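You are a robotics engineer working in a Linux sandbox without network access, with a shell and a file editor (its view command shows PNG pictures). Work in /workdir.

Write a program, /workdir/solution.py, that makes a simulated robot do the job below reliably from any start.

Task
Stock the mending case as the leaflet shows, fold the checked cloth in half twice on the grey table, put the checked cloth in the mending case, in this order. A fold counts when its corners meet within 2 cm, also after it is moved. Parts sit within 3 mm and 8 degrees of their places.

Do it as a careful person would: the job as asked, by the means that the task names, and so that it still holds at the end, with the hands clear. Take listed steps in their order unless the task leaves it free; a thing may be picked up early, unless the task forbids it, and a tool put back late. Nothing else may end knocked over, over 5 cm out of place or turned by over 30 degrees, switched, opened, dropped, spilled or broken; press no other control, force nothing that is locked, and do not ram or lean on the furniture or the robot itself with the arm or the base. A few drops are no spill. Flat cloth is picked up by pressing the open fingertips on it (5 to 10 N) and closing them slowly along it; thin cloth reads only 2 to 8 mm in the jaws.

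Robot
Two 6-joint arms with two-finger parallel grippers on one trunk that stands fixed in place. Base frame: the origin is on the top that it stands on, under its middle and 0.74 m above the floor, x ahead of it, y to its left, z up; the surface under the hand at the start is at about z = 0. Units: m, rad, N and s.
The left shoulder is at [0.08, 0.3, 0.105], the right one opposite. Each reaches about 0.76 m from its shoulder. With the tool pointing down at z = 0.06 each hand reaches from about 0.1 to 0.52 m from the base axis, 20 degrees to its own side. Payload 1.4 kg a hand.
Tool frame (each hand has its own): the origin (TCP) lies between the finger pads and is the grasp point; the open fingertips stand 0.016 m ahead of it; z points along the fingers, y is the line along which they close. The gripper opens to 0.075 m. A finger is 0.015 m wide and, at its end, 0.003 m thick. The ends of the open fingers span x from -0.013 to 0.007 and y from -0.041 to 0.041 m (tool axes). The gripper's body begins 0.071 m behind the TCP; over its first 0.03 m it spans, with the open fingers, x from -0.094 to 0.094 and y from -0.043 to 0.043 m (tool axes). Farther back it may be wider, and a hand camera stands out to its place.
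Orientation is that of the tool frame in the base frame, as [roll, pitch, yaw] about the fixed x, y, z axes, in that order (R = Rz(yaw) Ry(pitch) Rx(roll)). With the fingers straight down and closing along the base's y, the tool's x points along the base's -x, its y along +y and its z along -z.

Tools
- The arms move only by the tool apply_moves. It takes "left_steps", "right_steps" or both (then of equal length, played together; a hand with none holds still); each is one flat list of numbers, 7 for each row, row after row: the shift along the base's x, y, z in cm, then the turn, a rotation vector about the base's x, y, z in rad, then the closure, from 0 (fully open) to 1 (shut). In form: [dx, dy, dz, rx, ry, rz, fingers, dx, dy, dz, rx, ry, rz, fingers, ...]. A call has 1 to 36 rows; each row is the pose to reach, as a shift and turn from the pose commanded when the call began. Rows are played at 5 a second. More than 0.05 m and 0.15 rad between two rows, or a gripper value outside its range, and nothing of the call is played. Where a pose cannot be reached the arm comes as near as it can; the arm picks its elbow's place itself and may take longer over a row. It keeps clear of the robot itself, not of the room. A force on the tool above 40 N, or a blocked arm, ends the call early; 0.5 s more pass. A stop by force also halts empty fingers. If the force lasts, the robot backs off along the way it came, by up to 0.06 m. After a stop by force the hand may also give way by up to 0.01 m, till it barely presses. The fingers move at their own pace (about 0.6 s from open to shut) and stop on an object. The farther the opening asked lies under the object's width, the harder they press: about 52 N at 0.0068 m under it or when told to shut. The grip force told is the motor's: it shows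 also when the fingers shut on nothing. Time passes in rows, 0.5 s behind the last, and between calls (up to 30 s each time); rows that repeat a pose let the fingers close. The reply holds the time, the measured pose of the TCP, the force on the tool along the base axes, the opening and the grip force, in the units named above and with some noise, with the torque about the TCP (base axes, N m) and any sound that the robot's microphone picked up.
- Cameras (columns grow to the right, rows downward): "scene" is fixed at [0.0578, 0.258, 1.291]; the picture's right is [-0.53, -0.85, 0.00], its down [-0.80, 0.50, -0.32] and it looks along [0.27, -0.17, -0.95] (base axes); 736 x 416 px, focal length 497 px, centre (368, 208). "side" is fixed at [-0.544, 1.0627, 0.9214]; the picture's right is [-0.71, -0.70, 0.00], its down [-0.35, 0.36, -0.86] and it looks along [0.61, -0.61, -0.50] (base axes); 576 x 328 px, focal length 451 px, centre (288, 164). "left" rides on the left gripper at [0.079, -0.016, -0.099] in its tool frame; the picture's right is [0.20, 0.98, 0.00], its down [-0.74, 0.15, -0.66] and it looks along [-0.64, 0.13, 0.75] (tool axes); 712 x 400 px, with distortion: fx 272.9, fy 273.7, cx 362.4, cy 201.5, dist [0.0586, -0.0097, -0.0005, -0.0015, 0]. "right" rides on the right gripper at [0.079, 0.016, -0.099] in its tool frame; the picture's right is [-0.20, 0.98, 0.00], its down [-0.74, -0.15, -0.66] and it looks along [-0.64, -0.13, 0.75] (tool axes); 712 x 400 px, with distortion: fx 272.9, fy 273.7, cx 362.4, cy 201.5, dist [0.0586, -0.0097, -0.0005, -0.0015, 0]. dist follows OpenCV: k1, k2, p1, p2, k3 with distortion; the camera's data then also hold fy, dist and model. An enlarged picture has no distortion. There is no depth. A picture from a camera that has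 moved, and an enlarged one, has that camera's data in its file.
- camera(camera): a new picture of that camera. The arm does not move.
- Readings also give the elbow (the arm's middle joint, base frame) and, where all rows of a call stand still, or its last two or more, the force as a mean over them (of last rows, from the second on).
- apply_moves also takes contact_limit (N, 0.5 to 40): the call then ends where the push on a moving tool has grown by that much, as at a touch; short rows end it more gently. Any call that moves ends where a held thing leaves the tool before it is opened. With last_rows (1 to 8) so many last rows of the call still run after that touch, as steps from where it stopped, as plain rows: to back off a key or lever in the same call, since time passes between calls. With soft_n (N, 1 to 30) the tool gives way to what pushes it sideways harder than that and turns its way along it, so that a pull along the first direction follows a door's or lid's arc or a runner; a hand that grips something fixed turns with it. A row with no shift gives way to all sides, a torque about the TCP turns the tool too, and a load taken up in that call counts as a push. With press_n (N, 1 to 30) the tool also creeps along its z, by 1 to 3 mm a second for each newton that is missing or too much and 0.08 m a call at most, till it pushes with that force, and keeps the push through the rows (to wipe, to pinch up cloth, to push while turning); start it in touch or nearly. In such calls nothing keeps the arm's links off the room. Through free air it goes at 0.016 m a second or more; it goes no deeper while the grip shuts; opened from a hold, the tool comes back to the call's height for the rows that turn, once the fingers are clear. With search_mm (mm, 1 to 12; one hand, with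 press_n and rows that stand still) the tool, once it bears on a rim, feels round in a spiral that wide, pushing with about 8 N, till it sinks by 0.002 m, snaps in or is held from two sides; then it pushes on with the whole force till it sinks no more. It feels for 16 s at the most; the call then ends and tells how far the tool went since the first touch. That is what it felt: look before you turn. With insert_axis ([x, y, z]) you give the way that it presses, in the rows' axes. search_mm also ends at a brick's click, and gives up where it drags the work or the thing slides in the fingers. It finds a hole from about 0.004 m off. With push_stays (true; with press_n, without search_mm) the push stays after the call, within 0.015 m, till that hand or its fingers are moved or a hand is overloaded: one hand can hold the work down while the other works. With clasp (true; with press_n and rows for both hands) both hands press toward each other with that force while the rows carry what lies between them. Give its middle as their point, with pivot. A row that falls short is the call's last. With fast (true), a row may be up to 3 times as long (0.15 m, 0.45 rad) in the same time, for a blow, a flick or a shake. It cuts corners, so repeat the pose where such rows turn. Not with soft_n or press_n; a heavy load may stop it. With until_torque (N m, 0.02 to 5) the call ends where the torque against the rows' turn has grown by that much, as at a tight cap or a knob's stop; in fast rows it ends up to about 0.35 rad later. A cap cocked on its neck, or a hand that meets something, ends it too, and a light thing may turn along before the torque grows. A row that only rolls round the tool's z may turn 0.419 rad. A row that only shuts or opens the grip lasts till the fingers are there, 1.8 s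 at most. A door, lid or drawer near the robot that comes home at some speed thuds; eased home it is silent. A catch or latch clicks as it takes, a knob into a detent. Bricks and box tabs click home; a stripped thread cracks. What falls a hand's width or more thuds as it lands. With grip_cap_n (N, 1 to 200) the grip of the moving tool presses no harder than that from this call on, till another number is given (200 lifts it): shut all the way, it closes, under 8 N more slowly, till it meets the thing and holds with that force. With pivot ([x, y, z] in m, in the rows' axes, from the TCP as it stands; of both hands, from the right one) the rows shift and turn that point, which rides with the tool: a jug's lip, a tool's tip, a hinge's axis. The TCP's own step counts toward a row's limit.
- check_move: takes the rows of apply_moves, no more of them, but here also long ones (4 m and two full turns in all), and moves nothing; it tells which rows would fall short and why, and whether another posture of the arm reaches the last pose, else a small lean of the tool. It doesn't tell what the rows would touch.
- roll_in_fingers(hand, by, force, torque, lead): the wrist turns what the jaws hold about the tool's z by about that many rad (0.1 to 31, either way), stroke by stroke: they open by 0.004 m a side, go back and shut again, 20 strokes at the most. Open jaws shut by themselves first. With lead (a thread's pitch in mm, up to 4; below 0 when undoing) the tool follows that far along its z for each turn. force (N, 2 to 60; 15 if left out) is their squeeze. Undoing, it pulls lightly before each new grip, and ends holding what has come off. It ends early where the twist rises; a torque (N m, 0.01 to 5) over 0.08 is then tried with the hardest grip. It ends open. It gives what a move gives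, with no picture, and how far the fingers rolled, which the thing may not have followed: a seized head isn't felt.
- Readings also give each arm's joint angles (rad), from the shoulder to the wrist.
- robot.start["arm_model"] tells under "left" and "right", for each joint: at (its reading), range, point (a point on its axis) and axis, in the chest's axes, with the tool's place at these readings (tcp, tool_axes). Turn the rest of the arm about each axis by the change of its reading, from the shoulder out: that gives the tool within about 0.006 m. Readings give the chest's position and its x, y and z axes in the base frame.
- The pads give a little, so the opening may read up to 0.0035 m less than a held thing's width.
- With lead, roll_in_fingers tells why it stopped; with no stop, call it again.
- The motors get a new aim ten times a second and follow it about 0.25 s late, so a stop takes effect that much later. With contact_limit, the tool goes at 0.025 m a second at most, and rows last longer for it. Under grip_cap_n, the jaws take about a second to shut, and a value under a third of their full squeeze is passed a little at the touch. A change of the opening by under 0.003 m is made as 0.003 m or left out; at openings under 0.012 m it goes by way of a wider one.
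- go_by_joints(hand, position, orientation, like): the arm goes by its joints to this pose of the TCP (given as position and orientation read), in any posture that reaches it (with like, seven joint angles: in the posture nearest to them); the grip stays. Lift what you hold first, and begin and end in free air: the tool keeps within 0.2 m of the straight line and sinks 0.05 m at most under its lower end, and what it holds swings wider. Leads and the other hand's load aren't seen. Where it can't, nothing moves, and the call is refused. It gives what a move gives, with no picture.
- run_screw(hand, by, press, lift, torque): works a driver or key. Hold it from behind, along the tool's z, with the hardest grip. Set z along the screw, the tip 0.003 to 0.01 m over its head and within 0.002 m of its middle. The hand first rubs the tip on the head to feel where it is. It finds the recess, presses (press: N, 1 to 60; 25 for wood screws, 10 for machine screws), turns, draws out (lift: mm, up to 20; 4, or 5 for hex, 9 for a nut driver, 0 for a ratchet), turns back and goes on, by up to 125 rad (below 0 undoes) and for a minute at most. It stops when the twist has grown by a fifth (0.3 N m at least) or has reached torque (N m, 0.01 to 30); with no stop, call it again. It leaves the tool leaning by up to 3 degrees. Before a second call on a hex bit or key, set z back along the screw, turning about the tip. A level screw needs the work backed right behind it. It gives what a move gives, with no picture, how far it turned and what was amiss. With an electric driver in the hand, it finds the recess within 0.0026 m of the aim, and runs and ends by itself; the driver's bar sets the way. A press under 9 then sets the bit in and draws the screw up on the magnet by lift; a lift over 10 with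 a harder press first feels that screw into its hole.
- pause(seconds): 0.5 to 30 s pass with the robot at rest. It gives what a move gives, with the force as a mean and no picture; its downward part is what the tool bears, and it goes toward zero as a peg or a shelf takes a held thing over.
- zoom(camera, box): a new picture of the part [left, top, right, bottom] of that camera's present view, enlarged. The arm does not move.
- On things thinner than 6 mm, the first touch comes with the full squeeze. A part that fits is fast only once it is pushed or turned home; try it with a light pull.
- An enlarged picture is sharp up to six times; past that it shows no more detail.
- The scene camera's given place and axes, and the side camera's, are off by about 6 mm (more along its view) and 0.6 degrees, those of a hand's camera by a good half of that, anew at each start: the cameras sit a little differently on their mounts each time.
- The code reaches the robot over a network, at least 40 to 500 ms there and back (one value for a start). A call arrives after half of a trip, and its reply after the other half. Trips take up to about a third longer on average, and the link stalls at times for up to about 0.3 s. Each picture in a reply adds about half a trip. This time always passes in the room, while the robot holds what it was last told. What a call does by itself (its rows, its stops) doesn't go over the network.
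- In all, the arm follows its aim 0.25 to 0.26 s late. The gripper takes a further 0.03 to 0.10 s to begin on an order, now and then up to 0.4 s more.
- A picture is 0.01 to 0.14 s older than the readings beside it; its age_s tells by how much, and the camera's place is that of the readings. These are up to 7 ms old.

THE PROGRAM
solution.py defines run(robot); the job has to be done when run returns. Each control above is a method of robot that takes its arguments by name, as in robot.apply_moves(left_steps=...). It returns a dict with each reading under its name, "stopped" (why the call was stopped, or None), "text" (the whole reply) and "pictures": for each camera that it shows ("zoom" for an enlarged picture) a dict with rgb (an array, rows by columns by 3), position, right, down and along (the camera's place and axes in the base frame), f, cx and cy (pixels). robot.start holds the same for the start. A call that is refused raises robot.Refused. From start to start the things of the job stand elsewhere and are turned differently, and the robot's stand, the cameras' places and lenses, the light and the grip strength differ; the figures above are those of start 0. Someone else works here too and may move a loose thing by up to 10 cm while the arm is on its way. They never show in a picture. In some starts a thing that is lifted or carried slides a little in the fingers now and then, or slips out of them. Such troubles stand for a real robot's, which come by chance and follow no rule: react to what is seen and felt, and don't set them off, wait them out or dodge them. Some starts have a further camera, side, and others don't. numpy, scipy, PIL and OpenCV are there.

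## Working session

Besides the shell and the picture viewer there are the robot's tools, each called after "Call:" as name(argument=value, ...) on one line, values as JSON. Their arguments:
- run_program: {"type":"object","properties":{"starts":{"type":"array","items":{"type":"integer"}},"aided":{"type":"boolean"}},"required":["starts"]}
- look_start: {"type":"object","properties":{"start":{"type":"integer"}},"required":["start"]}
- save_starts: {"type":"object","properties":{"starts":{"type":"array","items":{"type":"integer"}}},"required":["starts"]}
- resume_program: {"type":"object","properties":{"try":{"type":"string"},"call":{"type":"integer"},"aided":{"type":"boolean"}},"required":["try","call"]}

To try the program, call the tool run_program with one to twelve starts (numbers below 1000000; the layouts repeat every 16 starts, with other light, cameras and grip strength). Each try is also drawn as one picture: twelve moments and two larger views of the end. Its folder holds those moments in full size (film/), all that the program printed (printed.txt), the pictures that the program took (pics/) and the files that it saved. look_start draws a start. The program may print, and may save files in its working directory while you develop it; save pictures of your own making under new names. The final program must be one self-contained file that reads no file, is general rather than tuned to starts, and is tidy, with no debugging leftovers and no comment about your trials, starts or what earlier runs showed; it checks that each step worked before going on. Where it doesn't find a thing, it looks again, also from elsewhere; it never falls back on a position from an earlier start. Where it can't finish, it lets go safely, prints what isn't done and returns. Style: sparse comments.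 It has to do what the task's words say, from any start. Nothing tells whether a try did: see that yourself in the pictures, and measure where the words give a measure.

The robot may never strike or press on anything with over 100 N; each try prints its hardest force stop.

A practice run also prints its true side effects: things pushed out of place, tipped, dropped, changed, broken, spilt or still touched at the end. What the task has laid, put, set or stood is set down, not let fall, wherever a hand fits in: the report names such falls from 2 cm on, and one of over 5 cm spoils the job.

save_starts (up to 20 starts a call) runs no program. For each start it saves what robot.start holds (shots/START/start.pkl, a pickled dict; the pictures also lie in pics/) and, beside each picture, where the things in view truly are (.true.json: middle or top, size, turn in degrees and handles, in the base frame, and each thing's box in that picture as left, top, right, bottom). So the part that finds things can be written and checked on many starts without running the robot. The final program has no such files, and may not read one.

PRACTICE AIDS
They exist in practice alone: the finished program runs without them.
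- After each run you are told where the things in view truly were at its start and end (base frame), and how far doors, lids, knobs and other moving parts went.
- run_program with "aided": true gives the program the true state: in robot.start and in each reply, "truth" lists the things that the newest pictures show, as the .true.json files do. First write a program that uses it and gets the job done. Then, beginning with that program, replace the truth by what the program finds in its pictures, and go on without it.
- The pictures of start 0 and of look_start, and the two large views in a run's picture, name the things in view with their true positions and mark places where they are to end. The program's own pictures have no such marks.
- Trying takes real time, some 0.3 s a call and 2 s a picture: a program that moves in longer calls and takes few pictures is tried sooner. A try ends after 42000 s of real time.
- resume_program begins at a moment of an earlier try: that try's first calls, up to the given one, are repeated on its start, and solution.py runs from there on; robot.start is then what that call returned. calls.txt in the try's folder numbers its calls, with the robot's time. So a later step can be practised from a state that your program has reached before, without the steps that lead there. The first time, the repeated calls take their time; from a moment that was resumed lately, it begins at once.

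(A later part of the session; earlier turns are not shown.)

```bash
cd /workdir && grep -n -A12 -E '^def (hand_down|at_tip|tip|swung|line|paced|shifted|finger_balls|lookup)\(' src/1_geometry.py src/2_vision.py src/3_room.py | grep -v '^--' | sed 's/^src\/[0-9a-z_]*.py[-:][0-9]*[-:]//' | grep -v '^$' | head -90; grep -n -A3 -E '^(HAND_BALLS|FINGER|LOWER|UPPER)' src/*.py | head -30; cat mock.py; cat src/8_run.py
```

```text
def shifted(frame, by):
    return pose(by) @ frame
def backed(tools, distance):
    return tools @ pose(-distance * Z)
def nudged(frame, change):
    return pose(place(frame) + change[:3], rot(change[3:6]) @ frame[:3, :3])
def flat(v):
def line(start, end, step=.02, turn=.1, rows=1):
    """Poses on the straight way from start (left out) to end."""
    change = np.r_[place(end) - place(start), rotvec(end @ inverse(start))]
    rows = int(np.ceil(max(norm(change[:3]) / step, norm(change[3:]) / turn, rows)))
    return [nudged(start, change * (i + 1) / rows) for i in range(rows)]
# -------------------------------------------------------------- kinematics
ROOTS = {'left': pose([.06, .3, .105]), 'right': pose([.06, -.3, .105])}
DOWN = np.diag([-1., 1., -1.])
WRIST = np.array([-.044, 0, -.1663])
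CAMERA = pose([.078, .017, -.0997], rot([-.5154, -.632, 1.6906]))  #D
def hand_down(yaw, lean=0.):
    """Fingers down, camera looking along yaw; a positive lean points them ahead."""
    return rot(np.multiply.outer(yaw, Z)) @ rot(-np.multiply.outer(lean, Y)) @ DOWN
def tip(tools):
    return place(tools) + TIP * tools[..., :3, 2]
def at_tip(points, matrices):
    return backed(pose(points, matrices), TIP)
def swung(tool, turns):
    """The tool turned about its fingertips."""
    return at_tip(tip(tool), rot(turns) @ tool[:3, :3])
def links(root, joints):
    """Frames of upper arm, forearm, wrist and tool for rows of joint angles."""
    def turn(i, axis):
        return rot(np.multiply.outer(joints[..., i], axis))
    upper = root @ pose(0 * Z, turn(0, Z)) @ pose([.02, 0, 0], turn(1, Y))
    fore = upper @ pose([0, 0, .264], turn(2, Y))
    wrist = fore @ pose([.245, 0, .06], turn(3, Y))
    tool = wrist @ pose([0, 0, -.074], turn(4, -X) @ turn(5, -Z) @ DOWN) @ pose(-WRIST)
def finger_balls(gap):
    """Balls (x, y, z, radius) along the rims of both fingers, in the tool frame."""
    rim = np.vstack([np.linspace(a, b, int(norm(b - a) / .007) + 1, endpoint=False)
                     for a, b in zip(FINGER[:-1], FINGER[1:])])
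    inset = np.c_[np.clip(rim[:, 0], -.094, .0055), np.minimum(rim[:, 1], TIP - .0015)]
    return np.array([[x, side * (gap / 2 + y), z, .0015] for x, z in inset for side in (1, -1)
                     for y in (.0015, finger_thickness(z) - .0015)])
HAND_BALLS = np.vstack([
    grid(np.linspace(-.083, -.005, 4), np.linspace(-.038, .038, 4), [-.079], [.015]),
    grid([-.044], [0], [-.11, -.14, -.166], [.036]),
    grid(np.linspace(0, .065, 6), [.013], [-.112], [.008]),
def lookup(image, pixels):
    spots = pixels.reshape(-1, 2).astype(np.float32)
    padded = np.vstack([spots, np.zeros((1024 - len(spots) % 1024, 2), np.float32)])
    values = cv2.remap(image, padded.reshape(-1, 1024, 2), None, cv2.INTER_LINEAR,
                       borderMode=cv2.BORDER_REPLICATE)
    return values.reshape(len(padded), -1)[:len(spots)].reshape(pixels.shape[:-1] + image.shape[2:])
def tint(rgb):
    return np.log((rgb[..., ::2] + 3) / (rgb[..., 1:2] + 3))
def grey_of(rgb):
src/1_geometry.py:110:LOWER = np.array([-2.583, -1.536, -1.536, -3.107, -1.536, -2.059])
src/1_geometry.py:111:UPPER = np.array([2.583, 2.059, 1.483, -.035, 1.536, 2.059])
src/1_geometry.py-112-
src/1_geometry.py-113-
src/1_geometry.py-114-def hand_down(yaw, lean=0.):
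--
src/1_geometry.py:183:FINGER = np.array([[.007, -.066], [.007, TIP], [-.005, TIP], [-.049, -.027], [-.097, -.049],
src/1_geometry.py-184-                   [-.097, -.066]])
src/1_geometry.py-185-
src/1_geometry.py-186-
--
src/1_geometry.py:196:HAND_BALLS = np.vstack([
src/1_geometry.py-197-    grid(np.linspace(-.083, -.005, 4), np.linspace(-.038, .038, 4), [-.079], [.015]),
src/1_geometry.py-198-    grid([-.044], [0], [-.11, -.14, -.166], [.036]),
src/1_geometry.py-199-    grid(np.linspace(0, .065, 6), [.013], [-.112], [.008]),
"""mock.py starts...: dry-run the built solution.py's cloth main with ideal kinematics and vision"""
import sys,pickle,os,types,numpy as np
src=open('/workdir/solution.py').read()
for n in map(int,sys.argv[1:]):
    M=types.ModuleType('sol'); sys.modules['sol']=M; G=M.__dict__; exec(compile(src,'solution.py','exec'),G)
    start=pickle.load(open(f'/workdir/shots/{n}/start.pkl','rb')); os.makedirs('/tmp/mock',exist_ok=True); os.chdir('/tmp/mock')
    R=G['Rotation']; pose=G['pose']
    class Robot:
        class Refused(Exception): pass
        def __init__(s):
            s.start=start; s.r={k:v for k,v in start.items() if k!='pictures'}; s.r['text']=''; s.r['stopped']=None
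        def apply_moves(s,**k):
            for h in ('left','right'):
                if h+'_steps' in k:
                    rows=np.array(k[h+'_steps']).reshape(-1,7); d=np.diff(np.vstack([np.zeros(7),rows]),axis=0)
                    assert len(rows)<=36 and np.isfinite(rows).all()
                    if np.linalg.norm(d[:,:3],axis=1).max()>5 or np.linalg.norm(d[:,3:6],axis=1).max()>.15: raise s.Refused('row too long')
                    l=rows[-1]; s.r[h+'_position']=np.array(s.r[h+'_position'])+l[:3]/100
                    s.r[h+'_orientation']=(R.from_rotvec(l[3:6])*R.from_euler('xyz',s.r[h+'_orientation'])).as_euler('xyz'); s.r[h+'_finger_gap']=max(.075*(1-l[6]),.003)
            s.r['clock']+=len(rows)/5+.8; return dict(s.r)
        def check_move(s,**k): return dict(text='')
        def pause(s,**k): return dict(s.r)
        def camera(s,**k): return dict(s.r)
        def go_by_joints(s,**k): return dict(s.r)
    G['Arm'].look=lambda s,p=None:None; G['Rig'].look=lambda s,p=None:None
    G['find_corner']=lambda v,g,*a,**k:g; G['dev_now']=lambda *a:None; G['save_state']=lambda *a:None; G['true_corners']=lambda r:None; G['stripe_phase']=lambda *a:complex(-1,.5); G['edge_turn']=lambda *a:.06
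    def tc(r):
        fr=sys._getframe(1)
        if fr.f_code.co_name not in('trial','loc'): return None
        while 'f' not in fr.f_locals: fr=fr.f_back
        return fr.f_locals['f'].sheet.frame[:3,3]+[-.083,-.083,0]+np.random.rand(4,3)*.01
    G['true_corners']=tc
    def fs(views,room,d):
        f=sys._getframe(1).f_locals['self']
        return f.sheet or G['Sheet'](pose(G['apply'](room.case,[.1,.36,0]),G['rot'](.2*G['Z'])),[.34,.34],.93)
    G['find_sheet']=fs; G['fit_checks']=lambda v,c,s,r:(1,c[:3,3],c[:3,:2].T); G['margin']=lambda *a:np.random.rand()*.025; G['cloth_evidence']=lambda v,p:-np.ones(len(p))
    G["follow_case"]=lambda *r:None
    G['run'](Robot()); print('==',n); os.system("grep -v '^[0-9]* [0-9]*s    ' log.txt | grep -E 'TIGHT|CRASH|slide|END|TROUBLE' | cut -c1-210")


# ----------------------------------------------------------------- the job

def run(robot):
    rig = Rig(robot)
    ahead, faults = ['stock the case', 'fold the cloth twice', 'put the cloth in the case'], []
    try:
        learn_room(rig)
        faults += Stocker(rig).stock_all()
        ahead.pop(0)
        folder = Folder(rig)
        save_state(folder, rig, 'stocked')  #D
        for step in (folder.fold_twice, folder.stow):
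            folder.persist(step)
            ahead.pop(0)
        if folder.sheet.folds() != 2:
            faults.append('the cloth has not stayed folded')
    except SETBACKS as trouble:
        faults.append(f'{", ".join(ahead)} ({trouble})')
    dev('END', faults)  #D
    print('Not done: ' + '; '.join(faults) if faults else 'Done.')
```

```bash
cd /workdir && cat x/c13.py | cut -c1-200; for d in runs/066_* runs/067_*; do echo $d; grep -E 'cloth|GAP|VAR|now' $d/log.txt | cut -c1-170 | tail -9; done 2>/dev/null | head -90; ls runs/028_start93/pics | tr '\n' ' '
```

```text
def run(robot):
  try:
    f,rig=resume(robot); T.update(now=1,room=1,look=1)
    fold=SecondFold(rig,f.sheet); fold.within_reach(); f.sheet=fold.make(f.beside); f.survey(); save_state(f,rig,'fold2')
  except Exception as e: dev('CRASH',repr(e),[(x.name,x.lineno) for x in traceback.extract_tb(e.__traceback__)])
runs/066_start29
2 130s  cloth sheet [361. 123.] 0.02 [172. 340.] 0.93 | 03:-9,-8 z1,3 12:-13,1 z1,3 | max 13 0.015 0.51
14 156s  now pressed 437,295,1 444,-39,1 431,-38,3 428,286,3 | 424,144,-2 281,137,4
15 160s  GAP 3.9 2.3
16 160s  now shut 427,289,1 437,-32,1 430,-30,3 421,282,3 | 412,144,-2 296,137,4
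runs/067_start29
14 156s  now pressed 437,295,1 444,-39,1 431,-38,3 428,287,3 | 424,148,0 281,137,4
15 160s  GAP 2.6 2.6
16 160s  now shut 429,290,1 436,-33,1 427,-31,3 423,281,3 | 416,147,-0 298,137,4
21 169s  now hang 334,207,1 339,138,3 422,149,52 468,212,91 | 440,173,200 338,174,208
27 174s  now trail 309,205,1 344,152,1 447,73,13 476,64,1 | 441,46,101 338,44,88
31 178s  now down 266,145,3 318,114,1 451,53,1 481,83,1 | 437,-38,36 339,-40,31
33 178s  cloth down | 01:53,-31 z3,1 23:30,30 z1,1 | max 61 0.05 0.34
38 182s  now open 266,145,2 318,114,1 452,53,1 480,85,1 | 454,-42,78 323,-42,66
48 195s  cloth sheet [354.  12.] 1.30 [204. 256.] 0.69 | 01:53,-31 z2,1 23:28,32 z1,1 | max 61 0.04 0.36ls: cannot access 'runs/028_start93/pics': No such file or directory
```

```bash
cd /workdir && cat > e.py <<'E'
from ed import *
sub('7_cloth.py','np.array([.35, 1.25])','np.array([.45, .85])')
E
python3 e.py; cp -r src old/src_v26
python3 - <<'E'
import json,glob,numpy as np
for i in range(16):
    for f in glob.glob(f'shots/{i}/pics/*scene.true.json'):
        for t in json.load(open(f))['things']:
            if t['name']=='checked cloth':
                C=np.array(t['own_corners'])[:,:2]*1000; a=(C[1]-C[0]+C[2]-C[3])/2; b=(C[3]-C[0]+C[2]-C[1])/2
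                print(i,C.round().astype(int).tolist(),'%.1f %.1f shear %.1f'%(np.linalg.norm(a),np.linalg.norm(b),a@b/333))
print({k:v for k,v in t.items()} if 0 else '')
E
cat > x/d1.py <<'E'
class Drape(Fold):
    INSETS, SPLAYS, STRETCH = (.025, .025), (.15, .15), .003
    OPENING, FORCE, TILT, LAYERS, SWING, BIAS = .036, 9, .8, 1, 0, (0, 0)

    def __init__(self, rig, sheet, onward, arms, **k):
        self.__dict__.update(k)
        self.rig, self.arms = rig, arms
        edge, _, width = max(sheet.edges(), key=lambda each: each[0][:3, 0] @ onward)
        self.onward = edge[:3, 0]
        self.corners = {arm: place(sheet.frame) - CLOTH / 2 / self.LAYERS * self.inward(arm) for arm in arms}
        self.insets, self.splays = dict(zip(arms, self.INSETS)), dict(zip(arms, self.SPLAYS))
        self.lags = dict.fromkeys(arms, 0.)

    def inward(self, arm):
        a = np.cross(Z, self.onward)
        return a * np.sign(a[0]) if len(self.arms) == 1 else super().inward(arm)

    def see_middle(self, arm, overview):
        views, axes = [arm.look(), overview], np.array([self.onward, self.inward(arm)])
        steps = np.arange(.12, .215, .001); t = np.arange(.012, .045, .002) + max(self.insets[arm] - .05, 0)
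        ends = [steps[cloth_evidence(views, self.corners[arm] + grid(s * steps, t) @ axes, .08).reshape(len(steps), -1).sum(1).cumsum().argmax()] for s in (1, -1)]
        steps = np.arange(.04, -.04, -.001)
        edge = steps[cloth_evidence(views, self.corners[arm] + grid(steps, span(.033, .002)) @ axes[::-1], .08).reshape(len(steps), -1).sum(1).cumsum().argmax()]
        self.corners[arm] = self.corners[arm] + np.array([(ends[0] - ends[1]) / 2, edge]) @ axes
        dev('NOTE middle', arm.side[0], np.array(ends) * 1000, edge * 1000)

    def see_line(self, arm):
        spot = self.corners[arm] + max(self.insets[arm], .02) * self.inward(arm) + .003 * self.LAYERS * Z
        ph = stripe_phase(arm.look(), spot, self.onward)
        d = np.angle(1e-9 - ph ** 2) * CHECK / 2 / PI
        self.corners[arm] = self.corners[arm] + (d + self.BIAS[self.arms.index(arm)]) * self.onward
        dev('NOTE line', arm.side[0], d * 1000, np.sign(np.angle(ph)))

    def take_up(self):
        rig, arms, opening = self.rig, self.arms, self.OPENING
        rig.take_places({arm: shifted(self.tool(arm, 0, .08), -.06 * (self.splays[arm] > .3) * self.inward(arm)) for arm in arms}, opening)
        self.go((0, .08))
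        overview = rig.look(np.mean([*self.corners.values()], 0) + grid([-.22, .22], [-.22, .22], [0]))
        for arm in arms: self.see_middle(arm, overview)
        self.go((0, .03), (0, .03))
        for arm in arms: self.see_line(arm)
        self.settle(0, .002 + .006 * self.LAYERS)
        rig.play({arm: ([arm.pressing(self.tool(arm, 0, 0), self.FORCE * share) for share in (0, .3, .6, 1, 1)], None) for arm in arms})
        dev_now(rig, 'pressed'); dev_look(arms)
        squeeze(rig, {arm: partial(lambda arm, gap: arm.pressing(self.tool(arm, 0, 0), self.FORCE), arm) for arm in arms}, opening)
        dev_now(rig, 'shut'); dev_look(arms); dev('GAP', *[arm.gap * 1000 for arm in arms])
        self.corners = {arm: c - self.STRETCH / 2 * self.inward(arm) for arm, c in self.corners.items()}
        self.go((0, 0), (0, .012), (0, .05), step=.008)
        dev_now(rig, 'up'); dev_look(arms); dev('GAP', *[arm.gap * 1000 for arm in arms])

    def make(self, end):
        rig, t = self.rig, self.TILT
        self.take_up()
        self.go((0, .14), (0, .18))
        if self.SWING: self.go((0, .19, -self.SWING), (0, .18))
        middle = np.mean([c + CLOTH / 2 / self.LAYERS * self.inward(a) for a, c in self.corners.items()], 0)
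        self.corners = {a: c + flat(end - middle) for a, c in self.corners.items()}
        self.go((-.205, .175), step=.008); rig.call('pause', seconds=2)
        dev_now(rig, 'hanging'); self.whole(end)
        self.go((-.19, .157), (-.17, .148), (-.145, .135, .2 * t), (-.085, .1, .6 * t), step=.008)
        dev_now(rig, 'trailing'); dev_look(self.arms)
        self.go((-.035, .055, t), (-.01, .02, t), (0, .008, t), step=.008)
        dev_now(rig, 'down'); dev_look(self.arms)
        gaps = np.array([.008, .014, .02, .02])
        rig.play({arm: ([self.tool(arm, gap / 2, .008, t, -gap) for gap in gaps], gaps) for arm in self.arms})
        self.go((.022, .02, t, -.02), (.035, .06, .3 * t, -.02), step=.006)
        dev_now(rig, 'open'); self.leave()
        return Sheet(pose(end - CLOTH / 4 * self.onward, rot(heading(-self.onward) * Z)), [CLOTH / 2, CLOTH / self.LAYERS])

    def whole(self, end):
        if len(self.arms) == 2 or 1: self.rig.look(end - .12 * self.onward + grid([-.2, .2], [-.2, .2], [0, .1])); dev_look(self.arms)

def run(robot):
  try:
    n,rig=ready(robot); V=VAR[n]; dev('VAR',V)
    T.update(now=1,room=1,look=1); virtual_parts(rig); f=Folder(rig)
    f.survey(); f.sheet = f.sheet.facing(X); f.arrange(f.beside + [.3, .16, 0], 0, .03)
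    f.sheet=Drape(rig,f.sheet,-X,rig.arms,**V[0]).make(f.beside+[.25,.18,0]); f.survey(); save_state(f,rig,'fold1')
    if V[1]=='A':
        slant = np.clip(4 * f.beside[1] + .2, 0, .22)
        f.arrange(np.array([.3 - .18 * slant, min(f.beside[1] + .14, .135), 0]), slant - PI / 2, .03); save_state(f,rig,'ready2')
        d=Drape(rig,f.sheet,-X,rig.arms,**{**dict(LAYERS=2,SPLAYS=(.6,.55),INSETS=(.025,.02),TILT=.4),**V[2]})
        f.sheet=d.make(place(f.sheet.frame)+.07*d.onward)
    else:
        rig.left.stand_aside(f.sheet.points(.1))
        d=Drape(rig,f.sheet,-Y,(rig.right,),**{**dict(LAYERS=2,SPLAYS=(0,),INSETS=(.083,),STRETCH=0,TILT=.6),**V[2]})
        f.sheet=d.make(f.beside+[.33,.06,0])
    f.survey(); save_state(f,rig,'fold2'); dev('END')
  except Exception as e: dev('CRASH',repr(e),[(x.name,x.lineno) for x in traceback.extract_tb(e.__traceback__)])
E
cat > x/var.py <<'E'
VAR={400:({},'A',{}),401:(dict(SWING=.7),'A',dict(FORCE=15)),403:(dict(TILT=.4),'A',dict(OPENING=.044)),404:(dict(SWING=.7),'A',dict(FORCE=5)),405:(dict(TILT=1.),'A',dict(OPENING=.044,FORCE=15)),406:({},'A',dict(OPENING=.066)),
408:({},'B',{}),409:(dict(SWING=.7),'B',dict(FORCE=15)),410:(dict(TILT=.4),'B',dict(OPENING=.044)),412:(dict(SWING=.7),'B',dict(FORCE=5)),414:(dict(TILT=1.),'B',dict(OPENING=.044,FORCE=15)),415:({},'B',dict(OPENING=.066))}
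E
python3 bx.py x/var.py x/d1.py && sed -i "s/G\['cloth_evidence'\]=lambda v,p:-np.ones(len(p))/G['cloth_evidence']=lambda v,p,*a:-np.ones(len(p))\n    if 'Drape' in G: G['Drape'].see_middle=lambda *a:None/" mock.py && python3 -u mock.py 400 401 404 405 409 412 414
```

```text
0 [[227, 417], [205, 84], [536, 55], [559, 388]] 333.8 332.8 shear 6.6
1 [[124, 201], [210, -121], [533, -41], [446, 281]] 333.4 332.3 shear 6.4
2 [[59, 70], [166, -246], [483, -146], [377, 170]] 333.5 332.9 shear 6.6
3 [[105, 92], [213, -224], [529, -122], [421, 194]] 333.9 332.1 shear 5.7
4 [[92, 68], [136, -263], [466, -226], [423, 105]] 333.8 332.6 shear 6.4
5 [[146, 317], [257, 3], [572, 107], [461, 422]] 333.5 331.9 shear 6.3
6 [[222, 401], [237, 67], [569, 76], [554, 409]] 333.8 332.1 shear 6.4
7 [[126, 91], [143, -242], [476, -231], [458, 102]] 333.5 332.7 shear 6.5
8 [[145, 280], [186, -51], [516, -16], [475, 315]] 333.5 331.9 shear 5.8
9 [[105, 118], [256, -179], [555, -34], [404, 264]] 333.6 332.5 shear 5.6
10 [[164, 275], [159, -59], [492, -70], [496, 264]] 334.0 332.7 shear 6.5
11 [[147, 96], [156, -238], [489, -235], [479, 99]] 334.1 332.5 shear 6.5
12 [[157, 325], [210, -5], [539, 41], [487, 370]] 333.7 332.6 shear 6.9
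13 [[168, 244], [159, -89], [491, -105], [500, 229]] 333.6 332.4 shear 6.6
14 [[194, 380], [203, 46], [536, 49], [526, 383]] 334.1 332.5 shear 6.5
15 [[136, 335], [197, 7], [525, 61], [464, 389]] 333.6 332.4 shear 6.9

2885 lines
== 400
18 32s  slide [0.3    0.1657 0.    ] -0.2 left right [0.34 0.34 0.29 0.29] [0.34 0.1  0.25 0.05] expect sheet [307. 170.] 0.02 [340. 340.] 0.93
41 89s  TIGHT l ['run', 'make', 'go', 'carry'] 257 [0.25 0.44 0.18] own -62 range -2.18
42 93s  TIGHT l ['<module>', 'run', 'make'] 257 [0.15 0.44 0.08] own -63 range -1.7
42 93s  CRASH Trouble('the robot refused apply_moves: row too long') [('run', 2874), ('make', 2861), ('play', 1332), ('call', 1298)]
== 401
25 62s  TIGHT l ['run', 'make', 'go', 'carry'] 80 [-0.01  0.45  0.29] own -12 range 0.16
26 66s  TIGHT l ['<module>', 'run', 'make'] 88 [0.03 0.44 0.31] own -14 range 0.17
27 68s  TIGHT l ['run', 'make', 'go', 'carry'] 76 [0.01 0.45 0.3 ] own -18 range 0.21
46 110s  slide [0.3    0.0566 0.    ] -1.7708 left right [0.31 0.23 0.42 0.06] [ 0.36 -0.    0.18  0.06] expect sheet [303.  57.] -1.50 [166. 333.] 1.00
60 142s  TIGHT r ['<module>', 'run', 'make', 'take_up'] 4 [ 0.27 -0.18  0.05] own 159 range 0.93
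61 143s  TIGHT r ['run', 'make', 'take_up', 'squeeze'] 4 [ 0.27 -0.18  0.05] own 159 range 0.93
62 148s  TIGHT r ['make', 'take_up', 'go', 'carry'] 6 [ 0.27 -0.18  0.05] own 162 range 0.83
75 184s  END
== 404
17 29s  slide [0.3    0.0243 0.    ] -0.2 left right [0.28 0.09 0.29 0.15] [ 0.28 -0.15  0.25 -0.09] expect sheet [301.  17.] 0.02 [340. 340.] 0.93
34 71s  TIGHT l ['run', 'make', 'go', 'carry'] 130 [0.08 0.29 0.39] own 112 range 0.01
35 75s  TIGHT l ['run', 'make', 'go', 'carry'] 100 [0.04 0.32 0.39] own 118 range -0.0
37 81s  TIGHT l ['run', 'make', 'go', 'carry'] 112 [0.06 0.31 0.39] own 123 range -0.01
39 87s  TIGHT l ['run', 'make', 'go', 'carry'] 86 [0.02 0.33 0.38] own 117 range -0.0
40 92s  TIGHT l ['run', 'make', 'go', 'carry'] 11 [0.02 0.42 0.32] own 20 range 0.21
42 98s  TIGHT l ['run', 'make', 'go', 'carry'] 2 [0.03 0.43 0.31] own 9 range 0.25
61 139s  slide [0.3    0.0043 0.    ] -1.5958 left right [0.33 0.17 0.42 0.  ] [ 0.34 -0.07  0.18  0.  ] expect sheet [303.   5.] -1.50 [166. 333.] 1.00
90 212s  END
== 405
17 29s  slide [0.3    0.1765 0.    ] -0.2 left right [0.33 0.34 0.29 0.3 ] [0.33 0.1  0.25 0.06] expect sheet [307. 181.] 0.02 [340. 340.] 0.93
39 86s  TIGHT l ['run', 'make', 'go', 'carry'] 256 [0.24 0.45 0.17] own -50 range -0.31
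40 91s  TIGHT l ['<module>', 'run', 'make'] 256 [0.14 0.45 0.06] own -53 range -0.3
41 92s  TIGHT l ['run', 'make', 'go', 'carry'] 99 [0.02 0.57 0.2 ] own -66 range -1.69
42 97s  TIGHT l ['run', 'make', 'leave', 'carry'] 201 [0.15 0.5  0.21] own 9 range -0.2
45 102s  TIGHT l ['slide', 'take_places', 'set_opening', 'follow'] 201 [0.15 0.5  0.21] own 41 range -0.2
48 106s  TIGHT l ['take_places', 'gets_to', 'travel', 'follow'] 189 [0.44 0.35 0.23] own 44 range -0.17
57 128s  slide [0.2604 0.135  0.    ] -1.373 left right [0.33 0.32 0.4  0.17] [0.34 0.08 0.16 0.12] expect sheet [283. 147.] -1.29 [166. 333.] 1.00
72 162s  TIGHT r ['settle', 'settle', 'quiver', 'follow'] 11 [ 0.32 -0.06  0.08] own 158 range 0.82
73 166s  TIGHT r ['<module>', 'run', 'make', 'take_up'] -19 [ 0.3  -0.09  0.04] own 157 range 0.82
74 168s  TIGHT r ['run', 'make', 'take_up', 'squeeze'] -19 [ 0.3  -0.09  0.04] own 161 range 0.82
75 172s  TIGHT r ['make', 'take_up', 'go', 'carry'] -19 [ 0.3  -0.09  0.04] own 170 range 0.73
80 189s  TIGHT l ['run', 'make', 'go', 'carry'] 193 [0.15 0.13 0.1 ] own 7 range 0.16
80 189s  TIGHT r ['run', 'make', 'go', 'carry'] 5 [ 0.23 -0.08  0.06] own 100 range 0.8
81 194s  TIGHT l ['<module>', 'run', 'make'] 194 [0.15 0.13 0.1 ] own 7 range 0.17
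81 194s  TIGHT r ['<module>', 'run', 'make'] 6 [ 0.23 -0.08  0.06] own 100 range 0.81
82 195s  TIGHT l ['run', 'make', 'go', 'carry'] 198 [0.16 0.13 0.11] own -5 range 0.19
83 198s  TIGHT l ['run', 'make', 'leave', 'carry'] 215 [0.16 0.17 0.08] own -3 range 0.18
88 208s  END
== 409
17 30s  slide [0.3    0.0496 0.    ] -0.2 left right [0.3  0.13 0.27 0.18] [ 0.3  -0.11  0.22 -0.06] expect sheet [306.  45.] 0.02 [340. 340.] 0.93
34 70s  TIGHT l ['run', 'make', 'go', 'carry'] 169 [0.08 0.3  0.39] own 119 range -0.0
35 74s  TIGHT l ['run', 'make', 'go', 'carry'] 143 [0.03 0.33 0.38] own 126 range -0.02
37 80s  TIGHT l ['run', 'make', 'go', 'carry'] 154 [0.05 0.31 0.39] own 131 range -0.03
39 85s  TIGHT l ['run', 'make', 'go', 'carry'] 128 [0.01 0.34 0.37] own 121 range -0.03
42 97s  TIGHT l ['run', 'make', 'go', 'carry'] 19 [0.03 0.46 0.29] own 10 range 0.19
71 166s  END
== 412
18 31s  slide [0.3    0.1717 0.    ] -0.2 left right [0.33 0.34 0.29 0.3 ] [0.33 0.1  0.25 0.06] expect sheet [306. 176.] 0.02 [340. 340.] 0.93
36 72s  TIGHT l ['run', 'make', 'go', 'carry'] 272 [0.37 0.3  0.25] own 112 range -0.04
37 76s  TIGHT l ['run', 'make', 'go', 'carry'] 285 [0.26 0.43 0.29] own 132 range -0.03
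39 82s  TIGHT l ['run', 'make', 'go', 'carry'] 194 [0.48 0.27 0.29] own 137 range -0.04
41 87s  TIGHT l ['run', 'make', 'go', 'carry'] 191 [0.5  0.33 0.34] own 107 range -0.04
43 94s  TIGHT l ['run', 'make', 'go', 'carry'] 90 [0.07 0.59 0.11] own -68 range -1.98
44 99s  TIGHT l ['<module>', 'run', 'make'] 248 [-0.14  0.43  0.23] own -62 range -0.88
45 102s  TIGHT l ['run', 'make', 'go', 'carry'] 142 [0.02 0.54 0.16] own -67 range -0.55
46 107s  TIGHT l ['run', 'make', 'leave', 'carry'] 181 [-0.1   0.5   0.21] own -71 range -0.38
48 111s  TIGHT l ['go_to_any', 'gets_to', 'travel', 'follow'] 53 [0.06 0.65 0.26] own -45 range -0.0
49 111s  TIGHT l ['go_to_any', 'gets_to', 'travel', 'follow'] 72 [0.02 0.63 0.37] own -44 range 0.09
60 137s  CRASH LinAlgError('SVD did not converge') [('run', 2883), ('make', 2849), ('take_up', 2838), ('settle', 2175), ('settle', 1174), ('quiver', 1170), ('follow', 1156), ('play', 1319), ('strides', 1270), (
== 414
17 29s  slide [0.3    0.1703 0.    ] -0.2 left right [0.33 0.34 0.29 0.29] [0.33 0.1  0.25 0.06] expect sheet [307. 175.] 0.02 [340. 340.] 0.93
40 88s  TIGHT l ['run', 'make', 'go', 'carry'] 92 [0.02 0.58 0.15] own -62 range -1.96
41 92s  TIGHT l ['<module>', 'run', 'make'] 99 [0.07 0.58 0.15] own -67 range -1.43
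42 95s  TIGHT l ['run', 'make', 'go', 'carry'] 92 [0.01 0.58 0.02] own -66 range -0.94
43 99s  TIGHT l ['run', 'make', 'leave', 'carry'] 122 [-0.09  0.56  0.12] own -63 range -0.19
45 103s  TIGHT l ['go_to_any', 'gets_to', 'travel', 'follow'] 119 [0.01 0.61 0.33] own -48 range 0.02
56 130s  CRASH LinAlgError('SVD did not converge') [('run', 2883), ('make', 2849), ('take_up', 2838), ('settle', 2175), ('settle', 1174), ('quiver', 1170), ('follow', 1156), ('play', 1319), ('strides', 1270), (
numpy/linalg/_linalg.py:2431: RuntimeWarning: invalid value encountered in det
  r = _umath_linalg.det(a, signature=signature)
```

```bash
cd /workdir && cat > t221.py <<'E'
from devlib import *
ts=np.arange(-1.2,1.21,.1)
hand=lambda side:np.vstack([finger_balls(.02),HAND_BALLS*[1,1 if side=='right' else -1,1,1]])
for side,y,sp in (('left',.33,.15),('left',.18,.15),('right',.04,.15),('right',-.11,.15),('left',.19,.6),('left',.06,.6),('right',.08,.55),('right',-.06,.55)):
  for z in (.01,.1,.18):
    o=[]
    for x in np.arange(.16,.53,.04):
        R=rot(np.outer(-ts,Y))@hand_down(-PI/2 if side=='left' else PI/2,sp)
        j=backward(ROOTS[side],at_tip(np.array([x,y,z]),R)); ok=in_range(j,.1)
        if ok.any(): ok[ok]=self_clearance(side,j[ok],hand(side))>.02
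        o.append('%4.1f..%4.1f'%(ts[ok].min(),ts[ok].max()) if ok.any() else '    --    ')
    print(side[0],'%5.2f %.2f'%(y,z),*o,sep=' |')
print(np.arange(.16,.53,.04))
E
python3 t221.py 2>/dev/null
```

```text
l | 0.33 0.01 |-0.8..-0.4 |-0.7..-0.1 |-0.6.. 0.4 |-0.5.. 0.6 |-0.4.. 0.7 |-0.4.. 0.8 |-0.3.. 1.0 |-0.2.. 1.2 |-0.1.. 1.2 | 0.0.. 1.2
l | 0.33 0.10 |    --     | 0.1.. 0.4 |-0.1.. 0.6 |-0.1.. 0.9 |-0.1.. 1.1 |-0.1.. 1.1 | 0.0.. 1.2 | 0.0.. 1.2 | 0.1.. 1.2 | 0.2.. 1.2
l | 0.33 0.18 |    --     |    --     | 0.4.. 1.0 | 0.3.. 1.2 | 0.2.. 1.2 | 0.2.. 1.2 | 0.2.. 1.2 | 0.3.. 1.2 | 0.3.. 1.2 | 0.3.. 1.2
l | 0.18 0.01 |-0.9..-0.2 |-0.8.. 0.3 |-0.7.. 0.9 |-0.6.. 0.9 |-0.5.. 0.9 |-0.4.. 1.1 |-0.3.. 1.2 |-0.2.. 1.2 |-0.1.. 1.2 | 0.0.. 1.2
l | 0.18 0.10 |-0.3.. 0.1 |-0.3.. 0.4 |-0.2.. 1.1 |-0.2.. 1.2 |-0.2.. 1.2 |-0.1.. 1.2 | 0.0.. 1.2 | 0.0.. 1.2 | 0.1.. 1.2 | 0.2.. 1.2
l | 0.18 0.18 |    --     | 0.3.. 0.7 | 0.2.. 1.2 | 0.2.. 1.2 | 0.2.. 1.2 | 0.2.. 1.2 | 0.2.. 1.2 | 0.2.. 1.2 | 0.3.. 1.2 | 0.4.. 1.2
r | 0.04 0.01 |-0.8.. 0.6 |-0.7.. 0.8 |-0.5.. 1.0 |-0.4.. 1.2 |-0.3.. 1.2 |-0.2.. 1.2 | 0.0.. 1.2 | 0.1.. 1.2 | 0.3.. 1.2 | 0.4.. 1.2
r | 0.04 0.10 |-0.4.. 0.7 |-0.3.. 1.0 |-0.2.. 1.2 |-0.1.. 1.2 | 0.0.. 1.2 | 0.1.. 1.2 | 0.2.. 1.2 | 0.3.. 1.2 | 0.5.. 1.2 | 0.6.. 1.2
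r | 0.04 0.18 | 0.4.. 0.8 | 0.3.. 1.1 | 0.3.. 1.2 | 0.3.. 1.2 | 0.4.. 1.2 | 0.4.. 1.2 | 0.5.. 1.2 | 0.6.. 1.2 | 0.7.. 1.2 | 0.8.. 1.2
r |-0.11 0.01 |-0.9.. 0.1 |-0.8.. 0.4 |-0.7.. 1.0 |-0.5.. 1.2 |-0.5.. 1.2 |-0.4.. 1.2 |-0.3.. 1.2 |-0.2.. 1.2 |-0.1.. 1.2 | 0.1.. 1.2
r |-0.11 0.10 |-0.4.. 0.5 |-0.4.. 0.7 |-0.3.. 1.2 |-0.2.. 1.2 |-0.2.. 1.2 |-0.1.. 1.2 | 0.0.. 1.2 | 0.1.. 1.2 | 0.1.. 1.2 | 0.2.. 1.2
r |-0.11 0.18 | 0.2.. 0.9 | 0.2.. 1.1 | 0.1.. 1.2 | 0.1.. 1.2 | 0.2.. 1.2 | 0.2.. 1.2 | 0.2.. 1.2 | 0.3.. 1.2 | 0.3.. 1.2 | 0.4.. 1.2
l | 0.19 0.01 |-1.0..-0.4 |-0.9.. 0.2 |-0.7.. 0.4 |-0.6.. 0.6 |-0.6.. 0.7 |-0.5.. 0.8 |-0.4.. 1.0 |-0.3.. 1.2 |-0.2.. 1.2 |-0.1.. 1.2
l | 0.19 0.10 |-0.3.. 0.2 |-0.3.. 0.4 |-0.3.. 0.9 |-0.3.. 1.0 |-0.2.. 1.0 |-0.2.. 1.1 |-0.1.. 1.2 |-0.1.. 1.2 | 0.0.. 1.2 | 0.1.. 1.2
l | 0.19 0.18 | 0.2.. 0.5 | 0.1.. 1.1 | 0.1.. 1.2 | 0.1.. 1.2 | 0.1.. 1.2 | 0.1.. 1.2 | 0.1.. 1.2 | 0.2.. 1.2 | 0.2.. 1.2 | 0.3.. 1.2
l | 0.06 0.01 |-1.2.. 0.1 |-1.1.. 0.9 |-0.9.. 0.9 |-0.8.. 0.9 |-0.7.. 1.1 |-0.6.. 1.2 |-0.5.. 1.2 |-0.4.. 1.2 |-0.2.. 1.2 |-0.1.. 1.2
l | 0.06 0.10 |-0.9.. 0.9 |-0.8.. 1.2 |-0.7.. 1.2 |-0.6.. 1.2 |-0.5.. 1.2 |-0.4.. 1.2 |-0.3.. 1.2 |-0.2.. 1.2 |-0.1.. 1.2 | 0.1.. 1.2
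l | 0.06 0.18 |-0.6.. 1.2 |-0.4.. 1.2 |-0.3.. 1.2 |-0.3.. 1.2 |-0.2.. 1.2 |-0.1.. 1.2 | 0.0.. 1.2 | 0.1.. 1.2 | 0.2.. 1.2 | 0.3.. 1.2
r | 0.08 0.01 |-1.2.. 0.5 |-1.2.. 0.7 |-1.0.. 1.0 |-0.8.. 1.2 |-0.7.. 1.2 |-0.5.. 1.2 |-0.3.. 1.2 |-0.1.. 1.2 | 0.1.. 1.2 | 0.2.. 1.2
r | 0.08 0.10 |-1.2.. 0.6 |-1.0.. 0.9 |-0.8.. 1.2 |-0.6.. 1.2 |-0.4.. 1.2 |-0.3.. 1.2 |-0.1.. 1.2 | 0.1.. 1.2 | 0.2.. 1.2 | 0.4.. 1.2
r | 0.08 0.18 |-0.9.. 0.7 |-0.6.. 1.0 |-0.4.. 1.2 |-0.2.. 1.2 |-0.1.. 1.2 | 0.0.. 1.2 | 0.2.. 1.2 | 0.3.. 1.2 | 0.5.. 1.2 | 0.6.. 1.2
r |-0.06 0.01 |-1.2.. 0.1 |-1.0.. 1.1 |-0.9.. 1.0 |-0.8.. 1.0 |-0.7.. 1.2 |-0.6.. 1.2 |-0.4.. 1.2 |-0.3.. 1.2 |-0.2.. 1.2 |-0.1.. 1.2
r |-0.06 0.10 |-0.9.. 0.9 |-0.8.. 1.2 |-0.6.. 1.2 |-0.5.. 1.2 |-0.4.. 1.2 |-0.3.. 1.2 |-0.2.. 1.2 |-0.1.. 1.2 | 0.0.. 1.2 | 0.1.. 1.2
r |-0.06 0.18 |-0.5.. 1.2 |-0.4.. 1.2 |-0.3.. 1.2 |-0.2.. 1.2 |-0.1.. 1.2 |-0.1.. 1.2 | 0.0.. 1.2 | 0.1.. 1.2 | 0.2.. 1.2 | 0.3.. 1.2
[0.16 0.2  0.24 0.28 0.32 0.36 0.4  0.44 0.48 0.52]
```

```bash
cd /workdir && python3 - <<'E'
s=open('x/d1.py').read()
def sub(a,b):
    global s
    assert a in s,a; s=s.replace(a,b)
sub('''    def inward(self, arm):
        a = np.cross(Z, self.onward)
        return a * np.sign(a[0]) if len(self.arms) == 1 else super().inward(arm)

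''','')
sub('.036, 9, .8, 1','.036, 9, .6, 1')
sub('''        self.go((0, .14), (0, .18))
        if self.SWING: self.go((0, .19, -self.SWING), (0, .18))
''','''        h = .75 if self.LAYERS == 1 else .55
        self.go((0, .1, .2), (0, .18, .5))
''')
sub('(-.205, .175)','(-.205, .175, h)')
sub('(-.19, .157), (-.17, .148), (-.145, .135, .2 * t), (-.085, .1, .6 * t)','(-.19, .155, h), (-.17, .146, h), (-.145, .133, h), (-.085, .1, t)')
sub('[.25,.18,0]','[.3,.17,0]')
a=s.index("    if V[1]=='A':"); b=s.index("    f.survey(); save_state(f,rig,'fold2')")
s=s[:a]+'''    f.arrange(f.beside+[.34,.16,0], - PI / 2, .03); save_state(f,rig,'ready2')
    if V[1]=='A':
        d=Drape(rig,f.sheet,-X,rig.arms,**{**dict(LAYERS=2,SPLAYS=(.6,.55),INSETS=(.025,.02),TILT=.5),**V[2]})
    else:
        rig.right.stand_aside(f.sheet.points(.1))
        d=Drape(rig,f.sheet,-X,(rig.left,),**{**dict(LAYERS=2,SPLAYS=(.05,),INSETS=(.083,),STRETCH=0,TILT=.5),**V[2]})
    f.sheet=d.make(place(f.sheet.frame)+.03*d.onward)
'''+s[b:]
sub('self.go((0, .08))','self.go((0, .08, .1))')
open('x/d1.py','w').write(s)
E
cat > x/var.py <<'E'
VAR={400:({},'A',{}),401:({},'A',dict(FORCE=15)),403:(dict(TILT=.9),'A',dict(OPENING=.044)),404:(dict(FORCE=6),'A',dict(FORCE=5)),405:(dict(TILT=.3),'A',dict(OPENING=.044,FORCE=15)),406:(dict(OPENING=.042),'A',dict(OPENING=.066)),
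408:({},'B',{}),409:(dict(TILT=.9),'B',dict(FORCE=15)),410:(dict(TILT=.3),'B',dict(OPENING=.044)),412:(dict(FORCE=6),'B',dict(FORCE=5)),414:(dict(OPENING=.042),'B',dict(OPENING=.044,FORCE=15)),415:({},'B',dict(OPENING=.066))}
E
python3 bx.py x/var.py x/d1.py && python3 -u mock.py 400 403 404 405 409 412 2>&1 | cut -c1-150
```

```text
2879 lines
== 400
18 32s  slide [0.3    0.1657 0.    ] -0.2 left right [0.34 0.34 0.29 0.29] [0.34 0.1  0.25 0.05] expect sheet [307. 170.] 0.02 [340. 340.] 0.93
61 134s  slide [0.34   0.1657 0.    ] -1.5908 left right [0.38 0.3  0.45 0.21] [0.39 0.06 0.23 0.12] expect sheet [343. 165.] -1.10 [166. 333.] 1.00
76 165s  slide [0.34   0.1657 0.    ] -0.4679 left right [0.45 0.22 0.46 0.18] [0.24 0.11 0.22 0.15] expect sheet [341. 165.] -1.37 [166. 333.] 1.00
90 198s  TIGHT r ['<module>', 'run', 'make', 'take_up'] 1 [ 0.35 -0.06  0.04] own 208 range 0.73
91 200s  TIGHT r ['run', 'make', 'take_up', 'squeeze'] 1 [ 0.35 -0.06  0.04] own 208 range 0.73
92 204s  TIGHT r ['make', 'take_up', 'go', 'carry'] 5 [ 0.35 -0.06  0.05] own 213 range 0.61
97 221s  TIGHT r ['run', 'make', 'go', 'carry'] 3 [ 0.31 -0.05  0.05] own 156 range 1.05
98 226s  TIGHT r ['<module>', 'run', 'make'] 5 [ 0.31 -0.05  0.06] own 156 range 1.07
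99 227s  TIGHT r ['run', 'make', 'go', 'carry'] 12 [ 0.3  -0.06  0.06] own 151 range 0.88
105 242s  END
== 403
17 29s  slide [0.3    0.0252 0.    ] -0.2 left right [0.31 0.09 0.32 0.14] [ 0.31 -0.15  0.28 -0.09] expect sheet [300.  18.] 0.02 [340. 340.] 0.93
60 134s  slide [0.34   0.0252 0.    ] -1.5958 left right [0.38 0.16 0.46 0.03] [ 0.39 -0.08  0.22  0.03] expect sheet [342.  24.] -1.49 [166. 333.] 1.
89 209s  END
== 404
17 29s  slide [0.3    0.0243 0.    ] -0.2 left right [0.28 0.09 0.29 0.15] [ 0.28 -0.15  0.25 -0.09] expect sheet [301.  17.] 0.02 [340. 340.] 0.93
59 132s  slide [0.34   0.0243 0.    ] -1.5958 left right [0.38 0.16 0.46 0.02] [ 0.39 -0.08  0.22  0.02] expect sheet [342.  23.] -1.49 [166. 333.] 1.
89 209s  END
== 405
17 29s  slide [0.3    0.1765 0.    ] -0.2 left right [0.33 0.34 0.29 0.3 ] [0.33 0.1  0.25 0.06] expect sheet [307. 181.] 0.02 [340. 340.] 0.93
60 135s  slide [0.34   0.1765 0.    ] -1.593 left right [0.38 0.31 0.45 0.22] [0.39 0.07 0.23 0.13] expect sheet [343. 176.] -1.10 [166. 333.] 1.00
77 173s  slide [0.34   0.1765 0.    ] -0.4685 left right [0.45 0.23 0.46 0.2 ] [0.24 0.12 0.22 0.15] expect sheet [341. 176.] -1.26 [166. 333.] 1.00
94 209s  slide [0.34   0.1765 0.    ] -0.3124 left right [0.46 0.21 0.46 0.2 ] [0.23 0.14 0.22 0.16] expect sheet [340. 176.] -1.34 [166. 333.] 1.00
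110 246s  TIGHT r ['<module>', 'run', 'make', 'take_up'] -6 [ 0.35 -0.06  0.03] own 188 range 0.7
111 248s  TIGHT r ['run', 'make', 'take_up', 'squeeze'] -6 [ 0.35 -0.06  0.03] own 188 range 0.7
112 252s  TIGHT r ['make', 'take_up', 'go', 'carry'] -3 [ 0.35 -0.06  0.03] own 197 range 0.61
117 271s  TIGHT r ['run', 'make', 'go', 'carry'] 3 [ 0.32 -0.04  0.05] own 143 range 1.04
118 275s  TIGHT r ['<module>', 'run', 'make'] 5 [ 0.31 -0.04  0.06] own 143 range 1.07
119 277s  TIGHT r ['run', 'make', 'go', 'carry'] 12 [ 0.31 -0.05  0.06] own 138 range 0.87
125 290s  END
== 409
17 30s  slide [0.3    0.0496 0.    ] -0.2 left right [0.3  0.13 0.27 0.18] [ 0.3  -0.11  0.22 -0.06] expect sheet [306.  45.] 0.02 [340. 340.] 0.93
59 131s  slide [0.34   0.0496 0.    ] -1.593 left right [0.38 0.18 0.46 0.05] [ 0.39 -0.06  0.22  0.05] expect sheet [342.  48.] -1.49 [166. 333.] 1.0
85 195s  END
== 412
18 31s  slide [0.3    0.1717 0.    ] -0.2 left right [0.33 0.34 0.29 0.3 ] [0.33 0.1  0.25 0.06] expect sheet [306. 176.] 0.02 [340. 340.] 0.93
61 137s  slide [0.34   0.1717 0.    ] -1.5908 left right [0.38 0.3  0.45 0.22] [0.39 0.06 0.23 0.13] expect sheet [343. 171.] -1.10 [166. 333.] 1.00
77 169s  slide [0.34   0.1717 0.    ] -0.4679 left right [0.45 0.22 0.46 0.2 ] [0.24 0.12 0.22 0.14] expect sheet [341. 171.] -1.26 [166. 333.] 1.00
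92 199s  slide [0.34   0.1717 0.    ] -0.3119 left right [0.46 0.21 0.46 0.18] [0.23 0.13 0.22 0.16] expect sheet [343. 173.] -1.41 [166. 333.] 1.00
117 264s  END
```

```bash
cd /workdir && python3 - <<'E'
s=open('x/d1.py').read()
def sub(a,b):
    global s
    assert a in s,a; s=s.replace(a,b)
sub("    f.arrange(f.beside+[.34,.16,0], - PI / 2, .03);","    slant = np.clip(4 * f.beside[1] + .2, 0, .22)\n    f.arrange(np.array([.29 - .18 * slant, min(f.beside[1] + .17, .135), 0]), slant - PI / 2, .03);")
sub("+.03*d.onward","*Y+.28*X")
open('x/d1.py','w').write(s)
E
cat > x/var.py <<'E'
VAR={401:({},'A',{}),403:({},'A',dict(FORCE=15)),404:(dict(TILT=.9),'A',dict(OPENING=.044)),408:(dict(FORCE=6),'A',dict(FORCE=5)),409:(dict(TILT=.9),'A',dict(OPENING=.044,FORCE=15)),410:(dict(OPENING=.042),'A',dict(OPENING=.066)),
400:({},'B',{}),405:(dict(TILT=.3),'B',dict(FORCE=15)),406:(dict(TILT=.3),'B',dict(OPENING=.044)),412:(dict(FORCE=6),'B',dict(FORCE=5)),414:(dict(OPENING=.042),'B',dict(OPENING=.044,FORCE=15)),415:({},'B',dict(OPENING=.066))}
E
python3 bx.py x/var.py x/d1.py && python3 -u mock.py 400 403 408 410 405 2>&1 | cut -c1-150
```

```text
2880 lines
== 400
18 32s  slide [0.3    0.1657 0.    ] -0.2 left right [0.34 0.34 0.29 0.29] [0.34 0.1  0.25 0.05] expect sheet [307. 170.] 0.02 [340. 340.] 0.93
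62 136s  slide [0.2504 0.135  0.    ] -1.3708 left right [0.41 0.3  0.43 0.16] [0.42 0.06 0.19 0.11] expect sheet [309. 166.] -1.29 [166. 333.] 1.00
78 170s  slide [0.2504 0.135  0.    ] -0.0623 left right [0.42 0.2  0.37 0.16] [0.19 0.13 0.13 0.11] expect sheet [259. 139.] -1.34 [166. 333.] 1.00
104 234s  END
== 403
17 29s  slide [0.3    0.0252 0.    ] -0.2 left right [0.31 0.09 0.32 0.14] [ 0.31 -0.15  0.28 -0.09] expect sheet [300.  18.] 0.02 [340. 340.] 0.93
60 134s  slide [0.29   0.0352 0.    ] -1.5958 left right [0.38 0.16 0.41 0.04] [ 0.39 -0.08  0.17  0.04] expect sheet [293.  32.] -1.51 [166. 333.] 1.
90 211s  END
== 408
45 106s  slide [0.29   0.1187 0.    ] -1.7708 left right [0.36 0.25 0.41 0.12] [0.41 0.02 0.17 0.12] expect sheet [293. 116.] -1.51 [166. 333.] 1.00
75 182s  END
== 410
17 28s  slide [0.3    0.1058 0.    ] -0.2 left right [0.3  0.24 0.27 0.24] [ 0.3  -0.    0.22  0.  ] expect sheet [308. 107.] 0.02 [340. 340.] 0.93
53 113s  TIGHT r ['take_places', 'gets_to', 'travel', 'follow'] 119 [ 0.38 -0.01  0.05] own 45 range 0.01
60 132s  slide [0.29   0.1158 0.    ] -1.5958 left right [0.38 0.24 0.41 0.12] [ 0.39 -0.    0.17  0.12] expect sheet [293. 113.] -1.51 [166. 333.] 1.
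75 166s  TIGHT r ['<module>', 'run', 'make', 'take_up'] 7 [ 0.27 -0.12  0.05] own 166 range 0.99
76 168s  TIGHT r ['run', 'make', 'take_up', 'squeeze'] 7 [ 0.27 -0.12  0.05] own 166 range 0.99
77 172s  TIGHT r ['make', 'take_up', 'go', 'carry'] 11 [ 0.27 -0.11  0.05] own 170 range 0.87
91 211s  END
== 405
17 29s  slide [0.3    0.1765 0.    ] -0.2 left right [0.33 0.34 0.29 0.3 ] [0.33 0.1  0.25 0.06] expect sheet [307. 181.] 0.02 [340. 340.] 0.93
61 137s  slide [0.2504 0.135  0.    ] -1.373 left right [0.38 0.31 0.42 0.19] [0.39 0.07 0.19 0.14] expect sheet [309. 166.] -1.29 [166. 333.] 1.00
78 173s  slide [0.2504 0.135  0.    ] -0.0624 left right [0.42 0.2  0.37 0.16] [0.19 0.13 0.13 0.11] expect sheet [259. 139.] -1.34 [166. 333.] 1.00
104 238s  END
```

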